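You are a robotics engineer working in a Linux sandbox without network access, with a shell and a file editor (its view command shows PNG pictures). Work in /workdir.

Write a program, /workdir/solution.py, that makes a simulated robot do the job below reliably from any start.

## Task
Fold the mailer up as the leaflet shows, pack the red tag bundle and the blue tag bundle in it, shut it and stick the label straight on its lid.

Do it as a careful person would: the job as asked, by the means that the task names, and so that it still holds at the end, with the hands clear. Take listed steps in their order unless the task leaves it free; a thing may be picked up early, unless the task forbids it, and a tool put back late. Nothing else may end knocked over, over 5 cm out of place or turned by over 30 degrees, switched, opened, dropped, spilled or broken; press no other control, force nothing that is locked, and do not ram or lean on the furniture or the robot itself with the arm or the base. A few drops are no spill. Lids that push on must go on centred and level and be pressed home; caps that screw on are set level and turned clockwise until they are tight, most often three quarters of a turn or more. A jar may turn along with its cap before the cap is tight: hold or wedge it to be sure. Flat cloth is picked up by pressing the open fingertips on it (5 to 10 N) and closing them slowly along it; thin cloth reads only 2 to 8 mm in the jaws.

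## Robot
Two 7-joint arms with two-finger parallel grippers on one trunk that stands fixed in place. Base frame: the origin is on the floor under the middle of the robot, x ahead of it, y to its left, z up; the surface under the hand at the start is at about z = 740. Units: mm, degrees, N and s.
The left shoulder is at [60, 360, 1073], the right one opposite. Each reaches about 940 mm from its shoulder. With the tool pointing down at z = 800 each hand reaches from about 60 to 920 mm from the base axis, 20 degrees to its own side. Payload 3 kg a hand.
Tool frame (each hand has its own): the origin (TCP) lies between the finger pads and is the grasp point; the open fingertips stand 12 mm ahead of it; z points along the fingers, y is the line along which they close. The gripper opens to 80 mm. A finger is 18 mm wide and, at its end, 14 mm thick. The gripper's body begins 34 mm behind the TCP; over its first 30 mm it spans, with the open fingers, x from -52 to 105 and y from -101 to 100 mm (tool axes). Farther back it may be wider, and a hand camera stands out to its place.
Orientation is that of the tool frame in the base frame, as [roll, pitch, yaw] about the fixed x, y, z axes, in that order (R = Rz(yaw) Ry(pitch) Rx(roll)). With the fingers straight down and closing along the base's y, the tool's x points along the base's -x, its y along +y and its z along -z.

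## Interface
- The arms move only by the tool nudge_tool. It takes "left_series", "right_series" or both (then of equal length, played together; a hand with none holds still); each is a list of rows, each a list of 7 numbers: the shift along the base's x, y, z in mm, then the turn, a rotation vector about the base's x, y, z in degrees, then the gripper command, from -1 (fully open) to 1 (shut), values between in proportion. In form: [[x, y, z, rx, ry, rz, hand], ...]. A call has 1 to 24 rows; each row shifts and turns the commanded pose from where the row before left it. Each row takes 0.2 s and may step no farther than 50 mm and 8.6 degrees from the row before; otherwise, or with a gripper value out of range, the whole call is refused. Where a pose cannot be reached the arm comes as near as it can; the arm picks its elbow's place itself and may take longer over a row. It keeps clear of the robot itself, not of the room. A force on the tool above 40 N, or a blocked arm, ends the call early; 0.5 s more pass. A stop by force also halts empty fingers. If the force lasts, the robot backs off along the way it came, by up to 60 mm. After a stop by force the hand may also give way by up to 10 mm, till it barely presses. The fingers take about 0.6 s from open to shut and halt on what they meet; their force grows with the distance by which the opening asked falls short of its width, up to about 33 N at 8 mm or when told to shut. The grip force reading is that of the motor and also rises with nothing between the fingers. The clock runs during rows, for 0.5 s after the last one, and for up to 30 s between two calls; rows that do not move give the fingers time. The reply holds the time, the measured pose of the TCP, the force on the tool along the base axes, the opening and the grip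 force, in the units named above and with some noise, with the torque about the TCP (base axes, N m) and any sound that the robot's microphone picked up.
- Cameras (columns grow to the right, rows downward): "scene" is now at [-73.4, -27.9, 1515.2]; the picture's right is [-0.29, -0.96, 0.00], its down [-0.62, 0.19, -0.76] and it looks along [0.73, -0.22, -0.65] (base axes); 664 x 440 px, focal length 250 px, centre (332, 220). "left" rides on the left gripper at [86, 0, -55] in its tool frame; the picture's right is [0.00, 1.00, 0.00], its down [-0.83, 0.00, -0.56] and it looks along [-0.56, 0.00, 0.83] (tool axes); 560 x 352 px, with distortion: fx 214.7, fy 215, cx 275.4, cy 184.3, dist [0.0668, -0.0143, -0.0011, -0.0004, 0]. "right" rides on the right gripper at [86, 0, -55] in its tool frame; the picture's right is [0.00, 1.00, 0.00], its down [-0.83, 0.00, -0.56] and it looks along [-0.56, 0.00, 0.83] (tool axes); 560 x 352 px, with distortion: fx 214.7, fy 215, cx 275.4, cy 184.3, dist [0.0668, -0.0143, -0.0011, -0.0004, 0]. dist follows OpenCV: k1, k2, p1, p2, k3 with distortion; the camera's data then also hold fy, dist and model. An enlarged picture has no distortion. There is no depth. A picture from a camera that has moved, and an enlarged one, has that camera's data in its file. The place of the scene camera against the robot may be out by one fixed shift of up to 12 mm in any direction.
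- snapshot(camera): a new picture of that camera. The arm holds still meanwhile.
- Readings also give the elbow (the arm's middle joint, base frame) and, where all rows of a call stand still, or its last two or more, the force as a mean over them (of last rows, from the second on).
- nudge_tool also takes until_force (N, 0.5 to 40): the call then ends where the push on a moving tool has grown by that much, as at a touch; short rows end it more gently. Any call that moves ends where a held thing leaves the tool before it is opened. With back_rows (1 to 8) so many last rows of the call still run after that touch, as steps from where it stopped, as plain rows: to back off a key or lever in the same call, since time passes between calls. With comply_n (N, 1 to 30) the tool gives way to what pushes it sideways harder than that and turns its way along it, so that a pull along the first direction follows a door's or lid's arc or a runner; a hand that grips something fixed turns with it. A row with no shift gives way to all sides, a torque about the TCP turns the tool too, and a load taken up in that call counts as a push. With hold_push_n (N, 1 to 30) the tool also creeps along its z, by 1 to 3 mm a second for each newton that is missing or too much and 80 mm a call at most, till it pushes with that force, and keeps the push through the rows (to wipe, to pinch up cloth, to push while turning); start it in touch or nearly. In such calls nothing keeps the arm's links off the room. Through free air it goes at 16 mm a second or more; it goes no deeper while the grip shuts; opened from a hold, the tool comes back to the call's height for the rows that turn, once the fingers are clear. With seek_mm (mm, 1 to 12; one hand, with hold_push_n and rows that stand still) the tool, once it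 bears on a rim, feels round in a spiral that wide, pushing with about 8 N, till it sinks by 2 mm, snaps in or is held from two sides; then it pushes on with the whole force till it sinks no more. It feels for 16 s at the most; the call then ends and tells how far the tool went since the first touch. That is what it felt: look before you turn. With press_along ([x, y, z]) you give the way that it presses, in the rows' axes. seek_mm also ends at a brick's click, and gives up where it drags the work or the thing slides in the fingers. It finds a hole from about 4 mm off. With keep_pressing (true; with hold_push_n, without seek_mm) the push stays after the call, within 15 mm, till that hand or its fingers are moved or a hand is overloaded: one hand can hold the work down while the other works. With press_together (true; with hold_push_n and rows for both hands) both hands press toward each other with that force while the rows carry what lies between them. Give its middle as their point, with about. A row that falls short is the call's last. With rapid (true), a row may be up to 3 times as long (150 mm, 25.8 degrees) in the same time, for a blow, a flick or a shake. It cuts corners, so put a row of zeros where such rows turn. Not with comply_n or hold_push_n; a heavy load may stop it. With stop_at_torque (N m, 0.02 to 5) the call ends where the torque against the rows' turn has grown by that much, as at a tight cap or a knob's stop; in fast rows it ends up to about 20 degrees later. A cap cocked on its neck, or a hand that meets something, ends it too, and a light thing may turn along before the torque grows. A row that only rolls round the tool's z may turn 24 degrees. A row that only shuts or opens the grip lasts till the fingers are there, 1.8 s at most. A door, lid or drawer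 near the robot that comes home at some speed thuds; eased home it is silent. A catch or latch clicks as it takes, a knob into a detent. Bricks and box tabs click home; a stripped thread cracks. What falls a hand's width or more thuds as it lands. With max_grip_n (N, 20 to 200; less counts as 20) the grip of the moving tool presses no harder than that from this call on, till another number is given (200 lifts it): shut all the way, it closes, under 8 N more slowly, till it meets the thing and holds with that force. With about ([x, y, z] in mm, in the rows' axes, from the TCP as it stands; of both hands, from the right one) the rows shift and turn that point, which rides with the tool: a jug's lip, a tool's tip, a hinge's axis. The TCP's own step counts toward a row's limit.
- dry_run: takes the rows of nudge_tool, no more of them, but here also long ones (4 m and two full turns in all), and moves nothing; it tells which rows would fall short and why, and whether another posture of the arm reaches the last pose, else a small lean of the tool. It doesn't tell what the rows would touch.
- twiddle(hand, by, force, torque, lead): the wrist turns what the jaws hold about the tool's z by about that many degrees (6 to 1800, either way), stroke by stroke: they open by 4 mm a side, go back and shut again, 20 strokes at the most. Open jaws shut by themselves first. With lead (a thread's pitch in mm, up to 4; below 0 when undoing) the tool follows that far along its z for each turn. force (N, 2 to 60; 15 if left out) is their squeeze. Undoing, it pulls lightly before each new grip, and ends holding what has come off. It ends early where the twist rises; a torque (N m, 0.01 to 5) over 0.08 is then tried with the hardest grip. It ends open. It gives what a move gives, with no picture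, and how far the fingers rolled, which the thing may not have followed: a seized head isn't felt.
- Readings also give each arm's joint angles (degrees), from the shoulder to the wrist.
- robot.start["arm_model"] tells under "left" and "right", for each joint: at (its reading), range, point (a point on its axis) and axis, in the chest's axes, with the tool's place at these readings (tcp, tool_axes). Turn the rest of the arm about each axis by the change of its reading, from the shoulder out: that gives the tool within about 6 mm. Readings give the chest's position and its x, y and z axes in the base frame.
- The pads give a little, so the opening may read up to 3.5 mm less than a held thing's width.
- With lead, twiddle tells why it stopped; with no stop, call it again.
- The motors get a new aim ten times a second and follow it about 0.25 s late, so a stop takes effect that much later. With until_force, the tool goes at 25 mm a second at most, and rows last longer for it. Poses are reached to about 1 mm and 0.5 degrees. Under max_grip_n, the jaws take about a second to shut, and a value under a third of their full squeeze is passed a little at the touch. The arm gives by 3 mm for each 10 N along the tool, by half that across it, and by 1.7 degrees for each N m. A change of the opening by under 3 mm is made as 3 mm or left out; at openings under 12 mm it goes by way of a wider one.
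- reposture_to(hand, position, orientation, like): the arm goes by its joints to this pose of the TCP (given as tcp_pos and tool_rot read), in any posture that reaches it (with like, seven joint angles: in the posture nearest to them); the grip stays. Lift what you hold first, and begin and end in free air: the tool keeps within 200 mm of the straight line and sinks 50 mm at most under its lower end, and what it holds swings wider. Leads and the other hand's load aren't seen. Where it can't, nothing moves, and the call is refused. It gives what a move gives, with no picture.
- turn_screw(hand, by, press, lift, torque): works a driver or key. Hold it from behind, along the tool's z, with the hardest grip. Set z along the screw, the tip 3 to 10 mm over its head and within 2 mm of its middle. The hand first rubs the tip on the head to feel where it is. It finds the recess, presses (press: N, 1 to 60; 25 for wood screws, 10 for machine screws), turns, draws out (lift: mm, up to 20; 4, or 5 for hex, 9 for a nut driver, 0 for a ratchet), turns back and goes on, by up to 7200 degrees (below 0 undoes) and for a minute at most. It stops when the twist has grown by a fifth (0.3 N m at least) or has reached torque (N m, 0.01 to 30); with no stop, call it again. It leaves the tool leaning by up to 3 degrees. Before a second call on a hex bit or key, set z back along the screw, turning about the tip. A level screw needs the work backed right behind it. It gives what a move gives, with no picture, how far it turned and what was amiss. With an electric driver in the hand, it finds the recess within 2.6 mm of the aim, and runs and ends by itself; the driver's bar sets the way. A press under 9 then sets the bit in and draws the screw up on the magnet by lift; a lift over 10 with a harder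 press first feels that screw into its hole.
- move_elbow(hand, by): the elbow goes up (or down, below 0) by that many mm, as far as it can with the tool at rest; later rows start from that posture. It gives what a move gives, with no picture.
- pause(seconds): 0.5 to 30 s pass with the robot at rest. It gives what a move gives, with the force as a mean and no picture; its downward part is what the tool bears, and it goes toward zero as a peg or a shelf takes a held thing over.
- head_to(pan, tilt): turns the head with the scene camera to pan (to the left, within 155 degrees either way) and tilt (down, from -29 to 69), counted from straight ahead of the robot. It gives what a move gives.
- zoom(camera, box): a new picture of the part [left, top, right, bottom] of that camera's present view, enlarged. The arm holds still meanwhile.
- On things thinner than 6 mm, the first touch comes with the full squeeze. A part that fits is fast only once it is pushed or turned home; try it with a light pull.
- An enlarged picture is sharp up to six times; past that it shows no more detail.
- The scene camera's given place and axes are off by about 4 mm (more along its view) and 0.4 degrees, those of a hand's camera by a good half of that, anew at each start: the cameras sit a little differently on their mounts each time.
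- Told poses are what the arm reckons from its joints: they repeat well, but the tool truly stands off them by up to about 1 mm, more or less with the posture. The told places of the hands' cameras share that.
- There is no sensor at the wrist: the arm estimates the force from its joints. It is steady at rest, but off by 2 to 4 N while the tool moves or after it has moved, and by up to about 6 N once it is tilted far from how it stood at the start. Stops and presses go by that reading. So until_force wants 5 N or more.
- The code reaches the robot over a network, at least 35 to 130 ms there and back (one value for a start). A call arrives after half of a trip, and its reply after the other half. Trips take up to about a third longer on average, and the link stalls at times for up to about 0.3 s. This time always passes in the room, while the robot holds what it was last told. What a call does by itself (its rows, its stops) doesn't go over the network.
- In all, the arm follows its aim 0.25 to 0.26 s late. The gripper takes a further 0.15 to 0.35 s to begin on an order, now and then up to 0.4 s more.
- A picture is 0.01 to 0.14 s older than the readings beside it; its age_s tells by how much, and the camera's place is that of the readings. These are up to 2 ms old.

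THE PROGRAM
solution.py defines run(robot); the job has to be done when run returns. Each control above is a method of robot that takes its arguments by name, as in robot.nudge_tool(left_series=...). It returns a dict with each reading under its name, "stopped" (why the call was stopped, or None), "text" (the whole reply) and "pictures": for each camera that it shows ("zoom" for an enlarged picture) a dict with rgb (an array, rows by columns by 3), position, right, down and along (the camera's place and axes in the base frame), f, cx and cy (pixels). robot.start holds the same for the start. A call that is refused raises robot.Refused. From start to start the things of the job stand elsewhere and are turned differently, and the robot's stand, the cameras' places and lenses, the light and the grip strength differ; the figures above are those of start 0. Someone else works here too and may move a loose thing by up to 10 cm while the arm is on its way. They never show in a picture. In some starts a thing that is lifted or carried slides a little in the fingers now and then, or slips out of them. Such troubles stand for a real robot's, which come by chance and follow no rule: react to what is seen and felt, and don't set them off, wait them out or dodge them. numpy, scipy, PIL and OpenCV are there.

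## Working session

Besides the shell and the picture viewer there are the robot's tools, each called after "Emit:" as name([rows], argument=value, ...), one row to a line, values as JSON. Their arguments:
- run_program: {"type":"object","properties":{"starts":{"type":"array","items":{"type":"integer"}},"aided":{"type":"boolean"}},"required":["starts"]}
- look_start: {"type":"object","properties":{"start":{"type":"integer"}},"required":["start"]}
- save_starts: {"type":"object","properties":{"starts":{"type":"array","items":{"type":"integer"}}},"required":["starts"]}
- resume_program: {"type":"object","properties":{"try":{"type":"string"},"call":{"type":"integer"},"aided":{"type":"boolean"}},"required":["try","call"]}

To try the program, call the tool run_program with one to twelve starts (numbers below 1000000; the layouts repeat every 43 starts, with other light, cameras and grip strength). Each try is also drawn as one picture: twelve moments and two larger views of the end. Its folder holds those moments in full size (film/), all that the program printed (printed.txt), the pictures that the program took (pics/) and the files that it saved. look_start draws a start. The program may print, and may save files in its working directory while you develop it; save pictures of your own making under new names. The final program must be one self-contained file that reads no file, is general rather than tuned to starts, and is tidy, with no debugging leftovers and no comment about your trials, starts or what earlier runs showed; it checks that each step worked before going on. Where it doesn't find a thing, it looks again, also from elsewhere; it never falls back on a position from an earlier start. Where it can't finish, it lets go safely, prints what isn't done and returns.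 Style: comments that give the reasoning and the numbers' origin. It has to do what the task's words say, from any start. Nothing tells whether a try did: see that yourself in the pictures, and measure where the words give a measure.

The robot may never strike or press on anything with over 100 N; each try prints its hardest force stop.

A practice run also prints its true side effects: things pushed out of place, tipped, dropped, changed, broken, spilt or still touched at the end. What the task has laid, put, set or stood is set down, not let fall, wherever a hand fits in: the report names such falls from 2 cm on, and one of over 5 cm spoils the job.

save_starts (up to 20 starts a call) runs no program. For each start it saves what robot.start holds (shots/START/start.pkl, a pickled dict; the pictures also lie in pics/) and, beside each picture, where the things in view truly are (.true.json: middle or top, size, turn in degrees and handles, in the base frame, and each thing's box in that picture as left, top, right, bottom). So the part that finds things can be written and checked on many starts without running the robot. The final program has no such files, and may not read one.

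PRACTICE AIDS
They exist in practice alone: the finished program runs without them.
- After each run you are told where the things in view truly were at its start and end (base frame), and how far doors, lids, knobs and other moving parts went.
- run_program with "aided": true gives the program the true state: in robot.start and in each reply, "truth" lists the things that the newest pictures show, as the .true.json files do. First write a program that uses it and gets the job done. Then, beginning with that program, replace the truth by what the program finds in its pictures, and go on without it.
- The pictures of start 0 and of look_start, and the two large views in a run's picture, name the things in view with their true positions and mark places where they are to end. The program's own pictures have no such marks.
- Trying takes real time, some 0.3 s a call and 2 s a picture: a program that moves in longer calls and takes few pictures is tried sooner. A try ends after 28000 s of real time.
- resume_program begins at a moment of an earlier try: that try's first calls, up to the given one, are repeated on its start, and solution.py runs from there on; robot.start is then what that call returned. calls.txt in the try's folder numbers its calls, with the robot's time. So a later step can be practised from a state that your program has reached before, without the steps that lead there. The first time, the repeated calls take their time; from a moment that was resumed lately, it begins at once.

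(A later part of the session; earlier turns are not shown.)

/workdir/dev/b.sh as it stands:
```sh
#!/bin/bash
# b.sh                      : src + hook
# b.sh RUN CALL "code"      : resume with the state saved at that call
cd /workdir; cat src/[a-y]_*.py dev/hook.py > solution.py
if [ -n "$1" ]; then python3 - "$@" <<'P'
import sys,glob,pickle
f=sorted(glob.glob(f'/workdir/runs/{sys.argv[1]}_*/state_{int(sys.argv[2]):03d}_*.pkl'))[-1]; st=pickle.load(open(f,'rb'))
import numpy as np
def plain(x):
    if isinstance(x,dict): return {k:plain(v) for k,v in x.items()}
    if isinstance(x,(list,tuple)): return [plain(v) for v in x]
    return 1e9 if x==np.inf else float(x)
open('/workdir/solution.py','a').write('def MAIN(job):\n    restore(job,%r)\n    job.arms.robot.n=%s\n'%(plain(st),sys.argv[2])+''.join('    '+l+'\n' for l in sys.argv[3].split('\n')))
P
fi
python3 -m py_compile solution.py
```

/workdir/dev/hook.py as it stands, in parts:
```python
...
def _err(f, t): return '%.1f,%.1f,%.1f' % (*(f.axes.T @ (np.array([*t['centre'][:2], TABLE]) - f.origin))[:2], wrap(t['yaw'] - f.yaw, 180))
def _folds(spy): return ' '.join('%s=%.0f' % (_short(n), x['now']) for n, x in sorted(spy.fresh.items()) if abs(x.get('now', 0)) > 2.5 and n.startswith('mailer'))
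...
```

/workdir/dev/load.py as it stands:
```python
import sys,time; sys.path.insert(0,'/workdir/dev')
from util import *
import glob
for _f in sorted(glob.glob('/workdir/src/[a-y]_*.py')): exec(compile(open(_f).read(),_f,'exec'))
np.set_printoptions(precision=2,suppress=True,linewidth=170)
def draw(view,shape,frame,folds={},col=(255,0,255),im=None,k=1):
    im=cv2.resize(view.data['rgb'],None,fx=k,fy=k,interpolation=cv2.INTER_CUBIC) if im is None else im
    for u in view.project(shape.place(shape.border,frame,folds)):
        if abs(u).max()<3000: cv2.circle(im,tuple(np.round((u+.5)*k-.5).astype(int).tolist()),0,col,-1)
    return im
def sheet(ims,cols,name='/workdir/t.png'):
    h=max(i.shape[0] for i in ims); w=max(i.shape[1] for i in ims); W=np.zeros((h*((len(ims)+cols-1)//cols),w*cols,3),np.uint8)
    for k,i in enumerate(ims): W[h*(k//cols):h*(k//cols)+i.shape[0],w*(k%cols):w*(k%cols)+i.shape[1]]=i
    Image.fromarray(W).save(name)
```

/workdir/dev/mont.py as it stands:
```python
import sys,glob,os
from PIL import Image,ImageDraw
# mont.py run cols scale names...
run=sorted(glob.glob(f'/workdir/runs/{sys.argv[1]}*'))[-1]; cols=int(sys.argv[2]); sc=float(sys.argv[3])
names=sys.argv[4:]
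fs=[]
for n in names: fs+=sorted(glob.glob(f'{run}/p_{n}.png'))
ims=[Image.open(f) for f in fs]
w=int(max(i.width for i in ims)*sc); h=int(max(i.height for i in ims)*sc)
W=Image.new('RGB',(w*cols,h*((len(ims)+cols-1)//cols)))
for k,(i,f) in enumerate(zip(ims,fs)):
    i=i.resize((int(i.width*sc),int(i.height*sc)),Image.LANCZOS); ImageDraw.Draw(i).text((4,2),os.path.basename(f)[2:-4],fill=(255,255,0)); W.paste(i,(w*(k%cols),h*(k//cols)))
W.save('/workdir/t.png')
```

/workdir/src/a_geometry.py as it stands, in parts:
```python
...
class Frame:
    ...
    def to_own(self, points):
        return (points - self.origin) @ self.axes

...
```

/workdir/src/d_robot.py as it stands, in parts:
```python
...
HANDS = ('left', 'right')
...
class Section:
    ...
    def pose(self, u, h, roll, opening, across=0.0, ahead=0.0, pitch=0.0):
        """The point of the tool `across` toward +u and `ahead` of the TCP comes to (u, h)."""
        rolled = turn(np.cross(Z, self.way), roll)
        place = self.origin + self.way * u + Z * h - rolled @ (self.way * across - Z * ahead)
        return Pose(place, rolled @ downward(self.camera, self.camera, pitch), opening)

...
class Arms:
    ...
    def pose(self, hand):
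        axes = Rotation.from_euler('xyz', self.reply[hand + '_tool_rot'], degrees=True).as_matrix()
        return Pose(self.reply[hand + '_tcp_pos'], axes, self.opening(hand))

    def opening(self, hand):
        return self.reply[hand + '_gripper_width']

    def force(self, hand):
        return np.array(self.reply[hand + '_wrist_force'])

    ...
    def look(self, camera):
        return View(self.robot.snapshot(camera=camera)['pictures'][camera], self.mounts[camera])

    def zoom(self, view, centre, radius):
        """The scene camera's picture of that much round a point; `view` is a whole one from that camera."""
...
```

Emit:
resume_program(try="runs/090_start9", call=39, aided=true)

```text
start 9: the program ran to its end; ended at 364 s after 130 calls; force stops 1, the hardest at 40 N; side effects: none; picture: runs/092_start9/film.png
truly, at the start (base frame, mm): mailer middle [561.0, -145.0, 741.0], turned -88.0 degrees; red tag bundle middle [630.0, 182.0, 748.0], turned -117.0 degrees; mailer inside top [565.0, -145.0, 743.0], turned -88.0 degrees; blue tag bundle middle [755.0, 134.0, 748.0], turned -159.0 degrees; label middle [728.0, -439.0, 815.0], turned -119.0 degrees; mailer right back ear middle [646.0, -251.0, 741.0], turned to 0.0 degrees (shut 90.0, open 0.0); mailer right wall top middle [566.0, -294.0, 741.0], turned to 0.0 degrees (shut 90.0, open 0.0); mailer right inner wall middle [567.0, -326.0, 741.0], turned to 0.0 degrees (shut 90.0, open 0.0); mailer right outer wall middle [565.0, -262.0, 741.0], turned to -0.0 degrees (shut 90.0, open 0.0); mailer right lid wing middle [728.0, -238.0, 741.0], turned to 0.0 degrees (shut 90.0, open 0.0); mailer right front ear middle [483.0, -257.0, 741.0], turned to -0.0 degrees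 (shut 90.0, open 0.0); mailer back wall middle [644.0, -143.0, 741.0], turned to -0.0 degrees (shut 90.0, open 0.0); label feeder middle [764.0, -458.0, 777.0], turned -119.0 degrees; mailer lid middle [724.0, -140.0, 741.0], turned to -0.0 degrees (shut 90.0, open 0.0); mailer left inner wall middle [555.0, 35.0, 741.0], turned to 0.0 degrees (shut 90.0, open 0.0); mailer front wall middle [479.0, -148.0, 741.0], turned to 0.0 degrees (shut 90.0, open 0.0)
truly, at the end (base frame, mm): mailer middle [572.0, -51.0, 741.0], turned -101.0 degrees; red tag bundle middle [489.0, 486.0, 748.0], turned -90.0 degrees; mailer inside top [576.0, -52.0, 743.0], turned -101.0 degrees; blue tag bundle middle [488.0, 376.0, 748.0], turned 90.0 degrees; label middle [728.0, -439.0, 815.0], turned -119.0 degrees; mailer tuck flap middle [670.0, -71.0, 922.0], turned to -1.8 degrees (shut 90.0, open 0.0); mailer right lid wing middle [633.0, -163.0, 848.0], turned to -1.4 degrees (shut 90.0, open 0.0); mailer lid middle [651.0, -67.0, 848.0], turned to 0.8 degrees (shut 90.0, open 0.0); mailer right inner wall middle [553.0, -147.0, 803.0], turned to 71.4 degrees (shut 90.0, open 0.0); mailer right back ear middle [592.0, -148.0, 774.0], turned to 75.5 degrees (shut 90.0, open 0.0); mailer right wall top middle [548.0, -173.0, 790.0], turned to 36.5 degrees (shut 90.0, open 0.0); mailer left lid wing middle [670.0, 29.0, 848.0], turned to 0.1 degrees (shut 90.0, open 0.0); mailer back wall middle [632.0, -63.0, 769.0], turned to 75.5 degrees (shut 90.0, open 0.0); mailer right outer wall middle [551.0, -156.0, 764.0], turned to 51.6 degrees (shut 90.0, open 0.0); mailer right front ear middle [521.0, -132.0, 772.0], turned to 80.1 degrees (shut 90.0, open 0.0); mailer front wall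 middle [515.0, -40.0, 769.0], turned to 81.7 degrees (shut 90.0, open 0.0)
truly, parts that move: mailer right back ear turns from 90 (shut) to 0 (open) degrees: 0 at the start, -7.6 to 131 on the way, 75.5 at the end; mailer right wall top turns from 90 (shut) to 0 (open) degrees: 0 at the start, 0 to 68 on the way, 36.5 at the end; mailer right inner wall turns from 90 (shut) to 0 (open) degrees: 0 at the start, 0 to 119.9 on the way, 71.4 at the end; mailer right outer wall turns from 90 (shut) to 0 (open) degrees: -0 at the start, -0.9 to 90.4 on the way, 51.6 at the end; mailer right lid wing turns from 90 (shut) to 0 (open) degrees: 0 at the start, -1.5 to 0 on the way, -1.4 at the end; mailer right front ear turns from 90 (shut) to 0 (open) degrees: -0 at the start, -36.1 to 131.2 on the way, 80.1 at the end; mailer back wall turns from 90 (shut) to 0 (open) degrees: -0 at the start, -0 to 91.9 on the way, 75.5 at the end; mailer lid turns from 90 (shut) to 0 (open) degrees: -0 at the start, -0.5 to 14.5 on the way, 0.8 at the end
  47 follow_blank (562.2, -146.4) turned -88.1 d0 -1.5,-1.2,0.1
   !51 ['stopped in row 8 (right hand): the force on the tool passed its limit at 40 N (the readings are from after the stop); th']
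  58 follow_blank (513.4, 68.6) turned -88.9 d22 -0.4,-1.4,-0.1
  64 follow_blank (513.5, 68.7) turned -88.9 d0 -0.4,-1.5,-0.1
  74 follow_blank (489.3, 97.1) turned -88.7 d2 0.0,-1.3,-0.3
85 calibrate 1.0,-0.9,-0.6 [ 3.   2.9 -1.5  0.   0.1 -0.1] [-0.4 -0.5  4.4 -0.  -0.4  0.4] [0. 0. 0. 0. 0. 0.]
98 front_wall
  101 measure l err -2.3,-0.3,0.0 n201 b0.00 B~21 | BW=23 FW=79
103 take_lid
108 crease_front
  115 measure r err 1.6,1.8,-0.7 n168 b0.03  | BW=71 L=6 RFE=-16 TF=5
122 back_wall
  124 measure r err 1.7,1.6,-0.0 n179 b0.03  | BW=90 RFE=-16
  138 measure r err 0.6,1.6,0.0 n233 b0.03 RBE~73 RFE~72 | BW=90 L=4 RBE=75 RFE=76
138 ears r
  147 measure r err 1.2,2.1,-0.2 n157 b0.04 RO~46 | BW=90 L=3 RBE=86 RFE=76 ROW=45
147 raise_side r
   !154 ['stopped in row 4 (right hand): the held thing left the tool; the commanded pose is now the measured one']
158 roll_side r
  164 measure r err -1.4,3.1,1.0 n72 b0.00  | BW=76 FW=82 RBE=76 RFE=80 RIW=71 ROW=52 RWT=36
TROUBLE 166 the right hand has not got the tuck flap [('fold_up', 1258), ('change_sides', 1110), ('take_tuck', 1099), ('pinches', 845)]
left [-318.1  -80.6  267.8] [2.2 1.  1.5] 39.8 [ 13.  -7.  -8. 141.  35.  38. -93.]
right [ 50.   49.7 202. ] [ 0.9 -1.1 -0.3] 0.0 [ 17.  14.   6. 126.  38.  28. -88.]
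BW=76 FW=82 RBE=76 RFE=80 RIW=71 ROW=52 RWT=36
BW=76 FW=82 RBE=76 RFE=80 RIW=71 ROW=52 RWT=36
BW=76 FW=82 RBE=76 RFE=80 RIW=71 ROW=52 RWT=36
```

```bash
cd /workdir; for r in 062 074 075; do echo == $r; grep -A1 -E "^(tip|top|waited|sprung|pinch|carried|eased|free|flap|over|back|held|ears)" runs/${r}_*/printed.txt | grep -v '^--' | cut -c1-150 | head -34; done; cat runs/092*/calls.txt | sed -n 60,72p | tr '\n' ';'
```

```text
== 062
held l -48.1,88.7,17.7 e-0.1,0.7,4.7 F-1.1,-2.1,9.6 w79.6 g0 | r 49.6,-88.6,5.9 e-0.4,0.7,-0.6 F0.2,0.5,-0.9 w45.8 g0
kink l -47.7,89.5,18.3 e0.3,1.5,5.3 F0.3,-2.4,9.0 w79.6 g0 | r 49.8,-11.6,148.8 e-0.2,0.2,-0.5 F1.7,-0.8,-0.5 w45.8 g1
pinch l -47.7,89.5,18.1 e0.3,1.5,5.1 F0.4,-2.7,9.5 w79.6 g0 | r 49.6,-27.2,131.2 e-0.4,0.1,-0.6 F1.8,0.8,0.0 w2.8 g40
   BW=54 FW=7.8 L=0.9 @520,92,786 y-90 t55
pinch l -44.6,234.2,88.9 e0.4,-1.0,-0.6 F0.1,1.4,-0.1 w2.8 g40 | r 50.1,-61.6,48.6 e0.1,0.6,0.1 F0.7,1.8,1.2 w2.8 g40
55 l -45.0,170.4,165.1 e0.0,0.5,-0.6 F0.0,3.9,0.8 w2.8 g40 | r 50.4,-62.1,48.1 e0.4,0.0,-0.4 F1.2,-1.0,1.6 w2.8 g40
carried l -44.7,53.6,202.8 e0.3,-0.4,-0.5 F-3.4,2.2,1.1 w2.8 g40 | r 50.7,-61.6,48.1 e0.7,0.6,-0.4 F2.4,-1.8,0.2 w2.8 g40
   BW=84 FW=82 L=8.3 TF=-2.6 @590,48,743 y-72 t1
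over l -44.4,61.0,202.6 e0.6,-0.0,-0.0 F0.3,1.9,2.4 w2.8 g40 | r 49.5,-36.8,124.6 e-0.5,0.1,-0.8 F-0.7,-1.3,-0.9 w2.9 g40
   BW=126 FW=25 L=5.9 TF=-8.9 @620,59,794 y-71 t34
back l -44.4,74.6,201.0 e0.6,-0.5,-1.1 F0.5,1.2,-0.6 w2.8 g40 | r 49.6,-60.8,48.3 e-0.4,1.3,0.8 F1.0,1.1,3.5 w2.8 g40
   BW=72 FW=90 L=1.3 @590,49,752 y-72 t10
free l -44.2,75.2,193.6 e0.8,0.1,-1.1 F0.0,0.4,-1.0 w2.8 g40 | r 49.5,-83.2,113.8 e-0.5,1.1,-0.5 F1.1,0.4,-1.1 w39.8 g0
   BW=76 FW=59 L=1.2 @590,49,748 y-72 t7
back ear l -44.8,75.1,194.0 e0.2,-0.0,-0.7 F-2.2,1.1,1.1 w2.8 g40 | r 47.4,27.3,42.2 e-0.2,-0.4,0.2 F1.5,0.9,0.3 w31.8 g0
   BW=76 FW=58 L=3.1 RBE=140 ROW=1.3 @588,55,749 y-72 t6
pinch r 120.3,-61.0,40.3 e0.3,0.9,1.9 F2.5,1.0,3.8 w2.9 g40
   BW=79 FW=81 L=0.9 RBE=80 RFE=-3.5 ROW=3.1 @591,56,748 y-71 t5
== 074
pinch l -50.6,234.9,90.0 e-0.6,-0.3,0.5 F-0.8,0.6,0.1 w2.8 g40 | r 49.9,-61.7,48.4 e-0.6,-0.8,-0.3 F0.4,-0.6,1.6 w2.8 g40
tip l -50.5,235.1,90.2 e-0.5,-0.1,0.7 F-1.5,1.3,-1.2 w2.8 g41 | r -20.4,-60.6,49.6 e-0.4,-0.7,-0.5 F1.6,0.0,0.7 w29.8 g0
   BW=24 FW=72 L=1.2 TF=8.1 @545,1,742 y-22 t0
top l -50.6,236.5,91.1 e-0.6,1.3,1.6 F-2.4,4.9,-0.4 w2.8 g40 | r -19.8,-4.9,39.3 e0.2,-2.4,4.8 F-0.7,-10.5,14.0 w31.0 g5
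   BW=24 FW=142 LFE=-8.5 L=1.9 RFE=-8.5 TF=7.8 @546,2,741 y-22 t0
top158 r -19.5,-2.1,37.1 e0.5,-1.5,6.6 F-0.9,-13.1,19.3 w31.2 g6
   BW=24 FW=146 LFE=-19 L=2.0 RFE=-19 TF=7.8 @546,3,741 y-22 t0
top164 r -19.5,-0.9,34.8 e0.5,-1.9,8.4 F-0.5,-13.5,23.0 w31.3 g6
   BW=24 FW=150 LFE=-28 L=2.0 RFE=-28 TF=7.8 @546,3,741 y-22 t0
top170 r -19.5,0.8,32.8 e0.5,-1.3,10.6 F0.2,-14.7,25.5 w31.4 g7
   BW=24 FW=153 LFE=-40 L=2.0 RFE=-40 TF=7.8 @546,3,741 y-22 t0
waited r -19.5,2.5,27.4 e0.5,0.3,5.2 F2.1,-5.4,12.2 w30.4 g2
   BW=24 FW=161 LFE=-73 L=2.0 RFE=-73 TF=7.8 @546,3,741 y-22 t0
sprung l -50.6,235.0,90.3 e-0.6,-0.2,0.8 F-1.4,2.8,0.2 w2.8 g40 | r 50.6,-57.7,48.1 e0.6,-0.5,-0.0 F-0.1,-0.6,2.1 w29.8 g0
   BW=23 FW=95 LFE=-38 L=2.0 RFE=-38 TF=7.8 @545,0,742 y-22 t0
pinch l -50.5,234.5,89.9 e-0.5,-0.7,0.4 F-1.7,-0.5,-1.2 w2.8 g40 | r 50.3,-57.5,48.0 e0.3,-0.3,-0.1 F0.1,1.0,1.4 w2.8 g40
   BW=23 FW=86 LFE=-38 L=2.0 RFE=-38 TF=7.8 @544,0,742 y-22 t0
carried l -50.1,53.4,203.2 e-0.1,-0.6,-0.0 F-1.5,0.9,1.6 w2.8 g40 | r 50.5,-57.7,48.4 e0.5,-0.5,-0.7 F1.5,-1.9,0.6 w2.8 g40
   BW=84 FW=88 LFE=-38 L=8.4 RFE=-38 TF=-2.6 @589,48,743 y-72 t1
eased l -50.2,97.5,196.9 e-0.2,-0.6,0.8 F-0.3,0.6,3.1 w2.8 g40 | r 50.2,-57.3,48.7 e0.2,-0.1,-0.4 F1.6,-0.1,1.5 w2.8 g40
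   BW=72 FW=87 LFE=-38 L=6.8 RFE=-38 TF=4.2 @590,48,742 y-72 t0
free l -50.3,97.5,196.9 e-0.3,-0.5,0.8 F0.0,0.4,3.7 w2.8 g40 | r 50.3,-60.6,92.3 e0.3,-0.2,-0.7 F-0.5,-0.3,1.8 w39.8 g0
   BW=72 FW=87 LFE=-38 L=6.8 RFE=-38 TF=4.2 @590,48,742 y-72 t0
flap l -50.3,97.3,196.8 e-0.3,-0.8,0.7 F-1.1,0.8,2.7 w2.8 g40 | r 180.4,-0.1,15.1 e0.4,-0.1,3.1 F1.1,-0.5,8.3 w55.8 g0
   BW=72 FW=87 L=6.9 RFE=-38 TF=4.3 @589,48,742 y-72 t0
over l -49.7,-113.1,114.1 e0.3,0.1,1.1 F3.0,6.5,3.8 w2.8 g41 | r 180.1,0.3,15.1 e0.1,0.3,3.1 F0.1,0.6,7.9 w55.8 g0
   FW=87 LFE=-38 L=15 RBE=-3.3 RFE=-38 ROW=-0.9 TF=-17 @588,48,742 y-72 t0
back l -49.8,52.6,203.5 e0.2,-1.4,0.2 F1.3,-0.7,1.5 w2.8 g40 | r 179.4,0.2,15.2 e-0.6,0.2,3.2 F-0.7,0.4,8.3 w55.8 g0
   BW=88 FW=87 LBE=-1.1 L=3.1 RBE=-1.1 RFE=-38 TF=-2.0 @588,49,742 y-72 t0
held l -50.4,49.6,203.7 e-0.4,-0.2,1.6 F-0.3,-0.1,2.7 w2.8 g40 | r 179.6,0.2,15.2 e-0.4,0.2,3.2 F-0.0,0.5,8.2 w55.8 g0
   BW=88 FW=87 LBE=-1.1 L=3.0 RBE=-1.1 RFE=-38 TF=2.3 @589,49,742 y-72 t0
== 075
back ear l -50.4,48.8,203.4 e-0.3,0.1,-0.2 F0.2,0.6,3.6 w2.8 g41 | r 51.0,19.8,46.4 e0.3,0.4,0.5 F0.9,-0.6,0.4 w30.1 g0
   BW=89 FW=87 LBE=-1.2 L=5.0 RBE=132 RFE=-38 @592,50,742 y-72 t0
pinch r 120.5,-52.8,40.0 e0.5,-0.1,0.8 F-0.4,-0.4,0.5 w2.8 g40
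   BW=88 FW=91 LBE=-1.1 L=3.9 RBE=75 RLW=-4.3 TF=1.2 @590,50,742 y-72 t0
ears l -50.4,49.4,204.1 e-0.3,0.7,0.5 F-2.0,1.1,3.1 w2.8 g40 | r 88.2,-16.2,111.8 e0.8,-1.0,1.8 F0.5,0.9,0.7 w29.8 g0
   BW=88 FW=90 LBE=-1.1 L=4.7 RBE=75 RFE=78 RLW=-1.4 ROW=0.9 TF=0.9 @590,51,742 y-72 t0
sprung r 183.2,-1.6,110.2 e0.4,-0.5,-0.8 F0.9,2.7,0.8 w49.8 g0
   BW=88 FW=90 LBE=-1.0 L=4.4 RBE=75 RFE=78 RIW=1.0 RLW=-1.4 RWT=1.2 TF=1.3 @592,50,742 y-72 t0
60 114.9 s snapshot;61 115.1 s snapshot;62 117.9 s reposture_to;63 120.6 s reposture_to;64 120.8 s zoom;65 126.0 s nudge_tool;66 127.4 s nudge_tool;67 129.1 s nudge_tool;68 130.3 s nudge_tool;69 132.2 s nudge_tool;70 132.3 s snapshot;71 132.4 s snapshot;72 135.4 s reposture_to;
```

```bash
cd /workdir; cat runs/092*/calls.txt | sed -n 112,170p | awk '{printf "%s %s %s; ",$1,$2,substr($4,1,5)}'; ls runs/092*/film runs/092*/pics | grep -v json | tr '\n' ' '; python3 - <<'E'
exec(open('/workdir/dev/load.py').read())
fs=sorted(glob.glob('/workdir/runs/092_start9/pics/*_right.png'))[-5:]+['/workdir/runs/092_start9/p_end_left.png']
sheet([np.array(Image.open(f).convert('RGB')) for f in fs],3); print(fs)
E
```

```text
112 232.6 nudge; 113 234.8 nudge; 114 236.5 nudge; 115 236.6 snaps; 116 238.4 nudge; 117 240.0 nudge; 118 243.7 nudge; 119 248.3 pause; 120 252.8 nudge; 121 254.8 nudge; 122 255.7 nudge; 123 257.1 nudge; 124 257.2 snaps; 125 259.0 repos; 126 260.2 nudge; 127 261.5 nudge; 128 267.0 nudge; 129 268.3 nudge; 130 273.0 pause; 131 275.8 nudge; 132 279.9 nudge; 133 281.9 nudge; 134 286.4 nudge; 135 291.0 pause; 136 294.5 nudge; 137 297.7 nudge; 138 297.9 snaps; 139 300.2 repos; 140 301.9 nudge; 141 303.5 nudge; 142 305.4 nudge; 143 309.0 nudge; 144 312.7 pause; 145 314.7 nudge; 146 318.0 nudge; 147 318.1 snaps; 148 321.3 nudge; 149 322.6 nudge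; 150 328.0 nudge; 151 328.9 nudge; 152 331.7 nudge; 153 333.4 nudge; 154 335.1 nudge; 155 336.8 nudge; 156 339.4 nudge; 157 341.2 nudge; 158 343.7 nudge; 159 345.6 nudge; 160 349.2 nudge; 161 351.8 nudge; 162 353.9 nudge; 163 357.1 nudge; 164 357.2 snaps; 165 359.2 repos; 166 362.7 nudge; 167 362.9 snaps; 168 363.2 snaps; 169 363.4 snaps; runs/092_start9/film: 00_0s.png 01_24s.png 02_42s.png 03_69s.png 04_85s.png 05_110s.png 06_135s.png 07_174s.png 08_206s.png 09_262s.png 10_309s.png 11_364s.png  runs/092_start9/pics: 054_left.png 055_right.png 060_scene.png 061_zoom.png 071_left.png 072_right.png 076_zoom.png 078_left.png 079_right.png 083_zoom.png 090_left.png 091_right.png 095_zoom.png 099_left.png 101_left.png 105_right.png 107_right.png 128_left.png 145_right.png 155_right.png 172_right.png 182_right.png 201_right.png 204_scene.png 205_left.png 206_right.png ['/workdir/runs/092_start9/pics/155_right.png', '/workdir/runs/092_start9/pics/172_right.png', '/workdir/runs/092_start9/pics/182_right.png', '/workdir/runs/092_start9/pics/201_right.png', '/workdir/runs/092_start9/pics/206_right.png', '/workdir/runs/092_start9/p_end_left.png']
```

View /workdir/t.png

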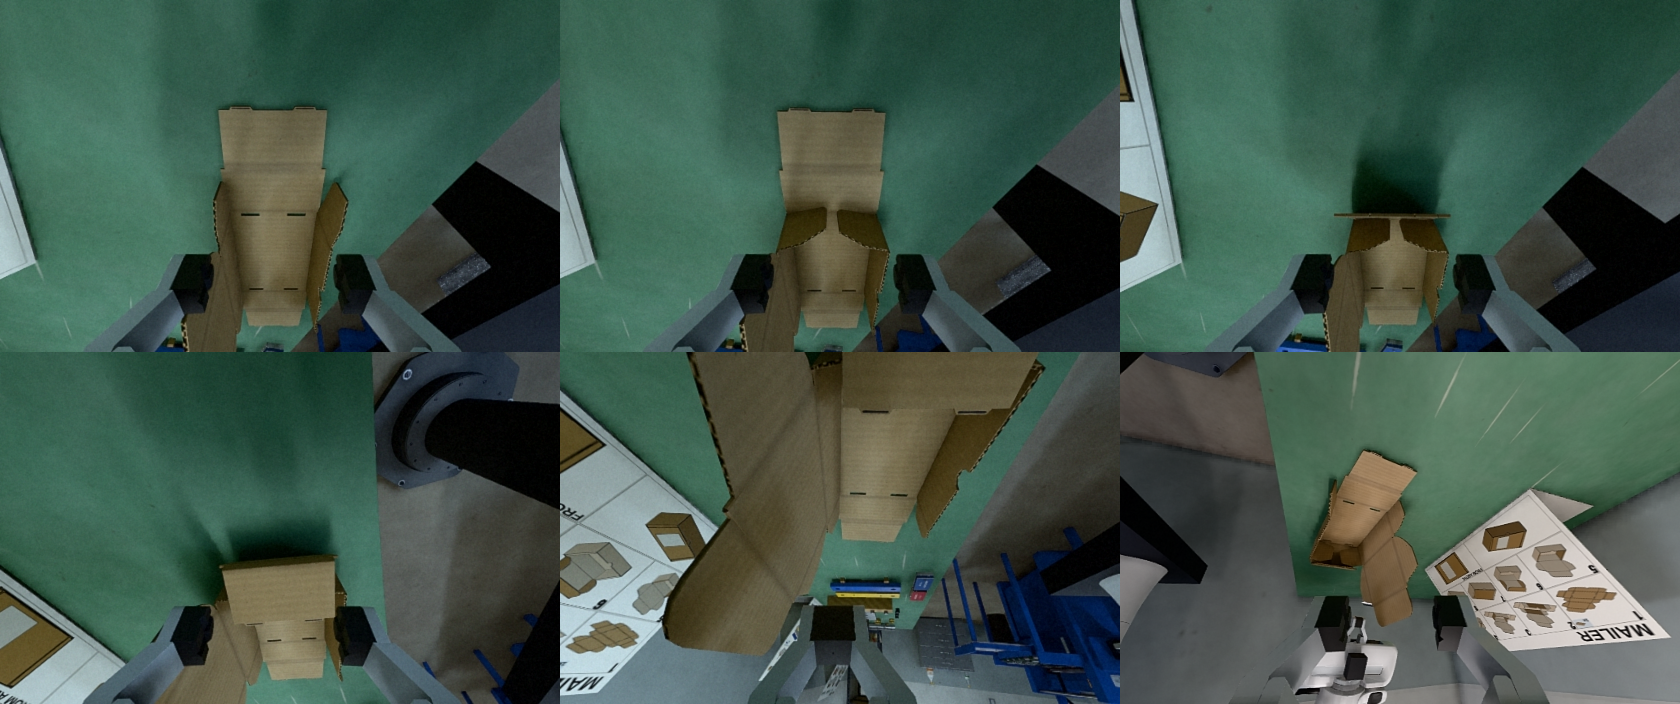

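```bash
cd /workdir; cat >> dev/hook.py <<'E'
def peek(job, name=None, cams=('right',), r=200, hs='lr'):
    a = job.arms; spy = a.robot; o = []
    for h in HANDS:
        if h[0] in hs: o.append('%s %s e%s F%s w%.1f' % (h[0], job.box.to_own(a.pose(h).place), (a.pose(h).place - a.aim[h].place) @ job.box.axes, a.force(h) @ job.box.axes, a.opening(h)))
    F = {}
    for c in cams:
        if c == 'scene':
            if job.whole_view is None: job.whole_view = a.look('scene')
            v = a.zoom(job.whole_view, job.box(0, 0, 60), r)
        else: v = a.look(c)
        F.update(spy.fresh)
        if name: Image.fromarray(v.data['rgb']).save('p_%s_%s.png' % (name, c[0]))
    spy.fresh = F; t = F.get('mailer')
    print('  >', name, *o, '\n      ', _folds(spy), t and '@%s t%.0f' % (_err(job.box, t), t['tilt']))
E
dev/b.sh 092 115 "job.arms.aim={h:job.arms.pose(h) for h in HANDS}; peek(job,'a',('scene','right','left'))"
```

```text
(no output)
```

Emit:
resume_program(try="runs/092_start9", call=118, aided=true)

```text
start 9: the program ran to its end; ended at 245 s after 4 calls; force stops 1, the hardest at 40 N; side effects: order box flap is still touched; order box right inner is still touched; picture: runs/093_start9/film.png
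truly, at the start (base frame, mm): mailer middle [561.0, -145.0, 741.0], turned -88.0 degrees; red tag bundle middle [630.0, 182.0, 748.0], turned -117.0 degrees; mailer inside top [565.0, -145.0, 743.0], turned -88.0 degrees; blue tag bundle middle [755.0, 134.0, 748.0], turned -159.0 degrees; label middle [728.0, -439.0, 815.0], turned -119.0 degrees; mailer right back ear middle [646.0, -251.0, 741.0], turned to 0.0 degrees (shut 90.0, open 0.0); mailer right wall top middle [566.0, -294.0, 741.0], turned to 0.0 degrees (shut 90.0, open 0.0); mailer right inner wall middle [567.0, -326.0, 741.0], turned to 0.0 degrees (shut 90.0, open 0.0); mailer right outer wall middle [565.0, -262.0, 741.0], turned to -0.0 degrees (shut 90.0, open 0.0); mailer right lid wing middle [728.0, -238.0, 741.0], turned to 0.0 degrees (shut 90.0, open 0.0); mailer right front ear middle [483.0, -257.0, 741.0], turned to -0.0 degrees (shut 90.0, open 0.0); mailer back wall middle [644.0, -143.0, 741.0], turned to -0.0 degrees (shut 90.0, open 0.0); label feeder middle [764.0, -458.0, 777.0], turned -119.0 degrees; mailer lid middle [724.0, -140.0, 741.0], turned to -0.0 degrees (shut 90.0, open 0.0); mailer left inner wall middle [555.0, 35.0, 741.0], turned to 0.0 degrees (shut 90.0, open 0.0); mailer front wall middle [479.0, -148.0, 741.0], turned to 0.0 degrees (shut 90.0, open 0.0)
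truly, at the end (base frame, mm): mailer middle [581.0, 50.0, 742.0], turned -70.0 degrees; mailer inside top [585.0, 52.0, 743.0], turned -70.0 degrees; label middle [728.0, -439.0, 815.0], turned -119.0 degrees; mailer right inner wall middle [642.0, -120.0, 741.0], turned to 0.1 degrees (shut 90.0, open 0.0); mailer right wall top middle [631.0, -90.0, 742.0], turned to 0.3 degrees (shut 90.0, open 0.0); mailer tuck flap middle [487.0, 17.0, 845.0], turned to -15.8 degrees (shut 90.0, open 0.0); mailer right outer wall middle [620.0, -60.0, 742.0], turned to -0.6 degrees (shut 90.0, open 0.0); mailer right back ear middle [651.0, -40.0, 762.0], turned to -5.6 degrees (shut 90.0, open 0.0); mailer right front ear middle [558.0, -72.0, 768.0], turned to -15.8 degrees (shut 90.0, open 0.0); mailer right lid wing middle [580.0, -54.0, 804.0], turned to 0.0 degrees (shut 90.0, open 0.0); mailer lid middle [548.0, 39.0, 804.0], turned to 13.3 degrees (shut 90.0, open 0.0); mailer left lid wing middle [515.0, 130.0, 804.0], turned to 0.1 degrees (shut 90.0, open 0.0); mailer front wall middle [528.0, 31.0, 770.0], turned to 85.1 degrees (shut 90.0, open 0.0); mailer left front ear middle [486.0, 131.0, 768.0], turned to -15.8 degrees (shut 90.0, open 0.0); mailer left outer wall middle [542.0, 161.0, 742.0], turned to 0.2 degrees (shut 90.0, open 0.0); mailer back wall middle [612.0, 61.0, 761.0], turned to 139.0 degrees (shut 90.0, open 0.0)
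truly, parts that move: mailer right back ear turns from 90 (shut) to 0 (open) degrees: 0 at the start, -5.6 to 0 on the way, -5.6 at the end; mailer right wall top turns from 90 (shut) to 0 (open) degrees: 0 at the start, 0 to 0.3 on the way, 0.3 at the end; mailer right inner wall turns from 90 (shut) to 0 (open) degrees: 0 at the start, 0 to 0.3 on the way, 0.1 at the end; mailer right outer wall turns from 90 (shut) to 0 (open) degrees: -0 at the start, -0.9 to 0.5 on the way, -0.6 at the end; mailer right lid wing turns from 90 (shut) to 0 (open) degrees: 0 at the start, 0 to 0 on the way, 0 at the end; mailer right front ear turns from 90 (shut) to 0 (open) degrees: -0 at the start, -36.1 to 0.1 on the way, -15.8 at the end; mailer back wall turns from 90 (shut) to 0 (open) degrees: -0 at the start, -0 to 139 on the way, 139 at the end; mailer lid turns from 90 (shut) to 0 (open) degrees: -0 at the start, -0.5 to 14.5 on the way, 13.3 at the end
  > a l [ -44.9 -113.5  116.3] e[0. 0. 0.] F[3.3 6.1 3.3] w2.8 r [179.5   0.7  15.2] e[0. 0. 0.] F[-0.4 -0.2  4.8] w55.7 
       BW=139 FW=85 LBE=-5 LFE=-16 L=13 RBE=-6 RFE=-16 TF=-16 @0.9,-3.2,1.3 t0
```

```bash
cd /workdir; python3 dev/mont.py 093 3 .8 'a_*'
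```

```text
(no output)
```

View /workdir/t.png

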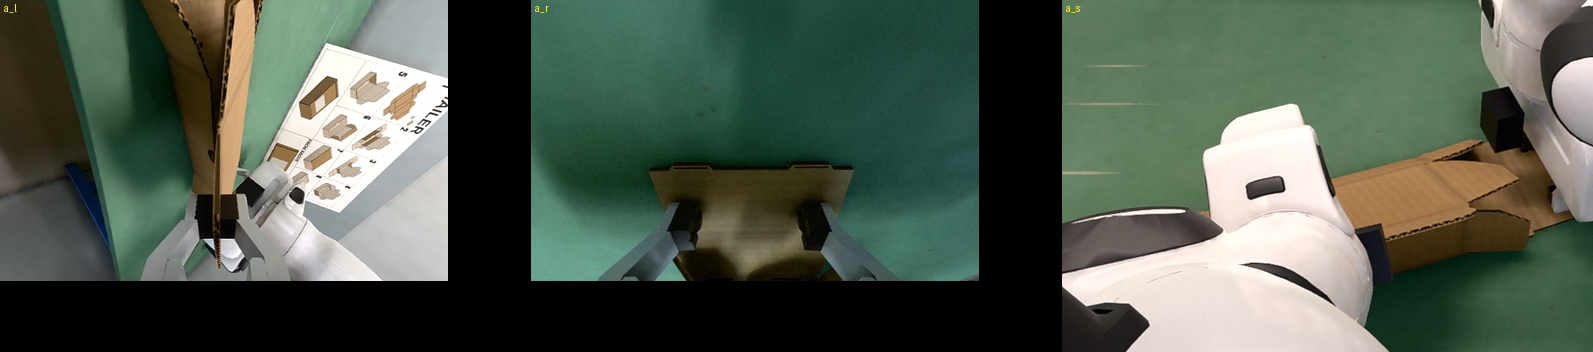

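```bash
cd /workdir; cat >> dev/hook.py <<'E'
def trace(job, cams=('right',), hs='r', only=None):
    f = job.arms.move; n = [0]
    def w(*a, **k):
        try: f(*a, **k)
        finally:
            n[0] += 1
            if only is None or n[0] in only: peek(job, 't%02d' % n[0], cams, hs=hs)
    job.arms.move = w
E
dev/b.sh 092 147 "trace(job,only=range(3,12)); job.roll_side('right')"
```

```text
(no output)
```

Emit:
resume_program(try="runs/092_start9", call=147, aided=true)

```text
start 9: the program ran to its end; ended at 345 s after 18 calls; force stops 0; side effects: order box flap is still touched; order box right inner is still touched; picture: runs/094_start9/film.png
truly, at the start (base frame, mm): mailer middle [561.0, -145.0, 741.0], turned -88.0 degrees; red tag bundle middle [630.0, 182.0, 748.0], turned -117.0 degrees; mailer inside top [565.0, -145.0, 743.0], turned -88.0 degrees; blue tag bundle middle [755.0, 134.0, 748.0], turned -159.0 degrees; label middle [728.0, -439.0, 815.0], turned -119.0 degrees; mailer right back ear middle [646.0, -251.0, 741.0], turned to 0.0 degrees (shut 90.0, open 0.0); mailer right wall top middle [566.0, -294.0, 741.0], turned to 0.0 degrees (shut 90.0, open 0.0); mailer right inner wall middle [567.0, -326.0, 741.0], turned to 0.0 degrees (shut 90.0, open 0.0); mailer right outer wall middle [565.0, -262.0, 741.0], turned to -0.0 degrees (shut 90.0, open 0.0); mailer right lid wing middle [728.0, -238.0, 741.0], turned to 0.0 degrees (shut 90.0, open 0.0); mailer right front ear middle [483.0, -257.0, 741.0], turned to -0.0 degrees (shut 90.0, open 0.0); mailer back wall middle [644.0, -143.0, 741.0], turned to -0.0 degrees (shut 90.0, open 0.0); label feeder middle [764.0, -458.0, 777.0], turned -119.0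 degrees; mailer lid middle [724.0, -140.0, 741.0], turned to -0.0 degrees (shut 90.0, open 0.0); mailer left inner wall middle [555.0, 35.0, 741.0], turned to 0.0 degrees (shut 90.0, open 0.0); mailer front wall middle [479.0, -148.0, 741.0], turned to 0.0 degrees (shut 90.0, open 0.0)
truly, at the end (base frame, mm): mailer middle [589.0, 51.0, 742.0], turned -71.0 degrees; red tag bundle middle [489.0, 486.0, 748.0], turned -90.0 degrees; mailer inside top [593.0, 52.0, 744.0], turned -71.0 degrees; blue tag bundle middle [488.0, 376.0, 748.0], turned 90.0 degrees; mailer right inner wall middle [613.0, -19.0, 778.0], turned to 105.1 degrees (shut 90.0, open 0.0); mailer right outer wall middle [618.0, -33.0, 772.0], turned to 88.8 degrees (shut 90.0, open 0.0); mailer right wall top middle [617.0, -30.0, 802.0], turned to 55.3 degrees (shut 90.0, open 0.0); mailer right front ear middle [584.0, -41.0, 773.0], turned to 89.2 degrees (shut 90.0, open 0.0); mailer right back ear middle [645.0, -19.0, 770.0], turned to 89.4 degrees (shut 90.0, open 0.0); mailer tuck flap middle [632.0, 67.0, 929.0], turned to -0.0 degrees (shut 90.0, open 0.0); mailer front wall middle [534.0, 32.0, 770.0], turned to 81.8 degrees (shut 90.0, open 0.0); mailer left lid wing middle [604.0, 161.0, 852.0], turned to 0.1 degrees (shut 90.0, open 0.0); mailer back wall middle [640.0, 69.0, 771.0], turned to 90.7 degrees (shut 90.0, open 0.0); mailer lid middle [636.0, 68.0, 852.0], turned to 2.4 degrees (shut 90.0, open 0.0); mailer left back ear middle [605.0, 172.0, 769.0], turned to -1.1 degrees (shut 90.0, open 0.0); mailer left front ear middle [493.0, 132.0, 767.0], turned to -15.8 degrees (shut 90.0, open 0.0)
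truly, parts that move: mailer right back ear turns from 90 (shut) to 0 (open) degrees: 0 at the start, -7.6 to 131 on the way, 89.4 at the end; mailer right wall top turns from 90 (shut) to 0 (open) degrees: 0 at the start, 0 to 68.4 on the way, 55.3 at the end; mailer right inner wall turns from 90 (shut) to 0 (open) degrees: 0 at the start, 0 to 118.1 on the way, 105.1 at the end; mailer right outer wall turns from 90 (shut) to 0 (open) degrees: -0 at the start, -0.9 to 90.4 on the way, 88.8 at the end; mailer right lid wing turns from 90 (shut) to 0 (open) degrees: 0 at the start, -1.5 to 0 on the way, -1.5 at the end; mailer right front ear turns from 90 (shut) to 0 (open) degrees: -0 at the start, -15.8 to 131.2 on the way, 89.2 at the end; mailer back wall turns from 90 (shut) to 0 (open) degrees: -0 at the start, -0 to 91.9 on the way, 90.7 at the end; mailer lid turns from 90 (shut) to 0 (open) degrees: -0 at the start, -0 to 14.5 on the way, 2.4 at the end
  > t03 r [69.7 -7.8 73.2] e[0.4 0.2 1.3] F[ 1.3 -0.3  3.3] w49.4 
       BW=90 FW=78 L=3 RBE=90 RFE=97 RIW=25 ROW=90 RWT=68 @0.9,1.2,-0.2 t0
  > t04 r [66.6 -7.9 37.3] e[0.3 0.1 0.9] F[2.1 0.2 2.4] w49.9 
       BW=90 FW=79 L=3 RBE=90 RFE=95 RIW=64 ROW=90 RWT=67 @0.9,1.2,-0.2 t0
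  > t05 r [77.9 -7.6 31.9] e[0.6 0.4 1.5] F[ 1.9 -0.   3.7] w26.2 
       BW=91 FW=79 L=3 RBE=90 RFE=92 RIW=95 ROW=90 RWT=63 @-0.1,1.5,-0.2 t0
   !157 ['stopped in row 4 (right hand): the held thing left the tool; the commanded pose is now the measured one']
  > t06 r [82.8 -7.7 30.5] e[0.7 0.3 0.1] F[0.1 0.5 1.4] w15.0 
       BW=91 FW=80 L=3 RBE=90 RFE=90 RIW=117 ROW=90 RWT=55 @-0.1,1.5,-0.2 t0
  > t07 r [85.  -6.6 29.3] e[-0.4  1.4  3.6] F[ 0.9 -0.   8.9] w14.9 
       BW=91 FW=81 L=3 RBE=90 RFE=90 RIW=118 ROW=90 RWT=60 @-1.0,1.8,-0.2 t0
  > t08 r [83.9 -6.4 28.6] e[-0.7  1.6 10.7] F[ 1.2 -4.3 21.4] w14.8 
       BW=91 FW=82 L=3 RBE=90 RFE=90 RIW=108 ROW=90 RWT=68 @-1.0,1.8,-0.2 t0
  > t09 r [83.8 -7.7 43.8] e[-1.2  0.3 -0.2] F[-1.5 -1.3  0.4] w24.0 
       BW=91 FW=82 RBE=89 RFE=89 RIW=105 ROW=89 RWT=55 @2.1,1.8,-0.2 t1
165 roll_side r
```

```bash
cd /workdir; python3 dev/mont.py 094 4 .7 't*'
```

```text
(no output)
```

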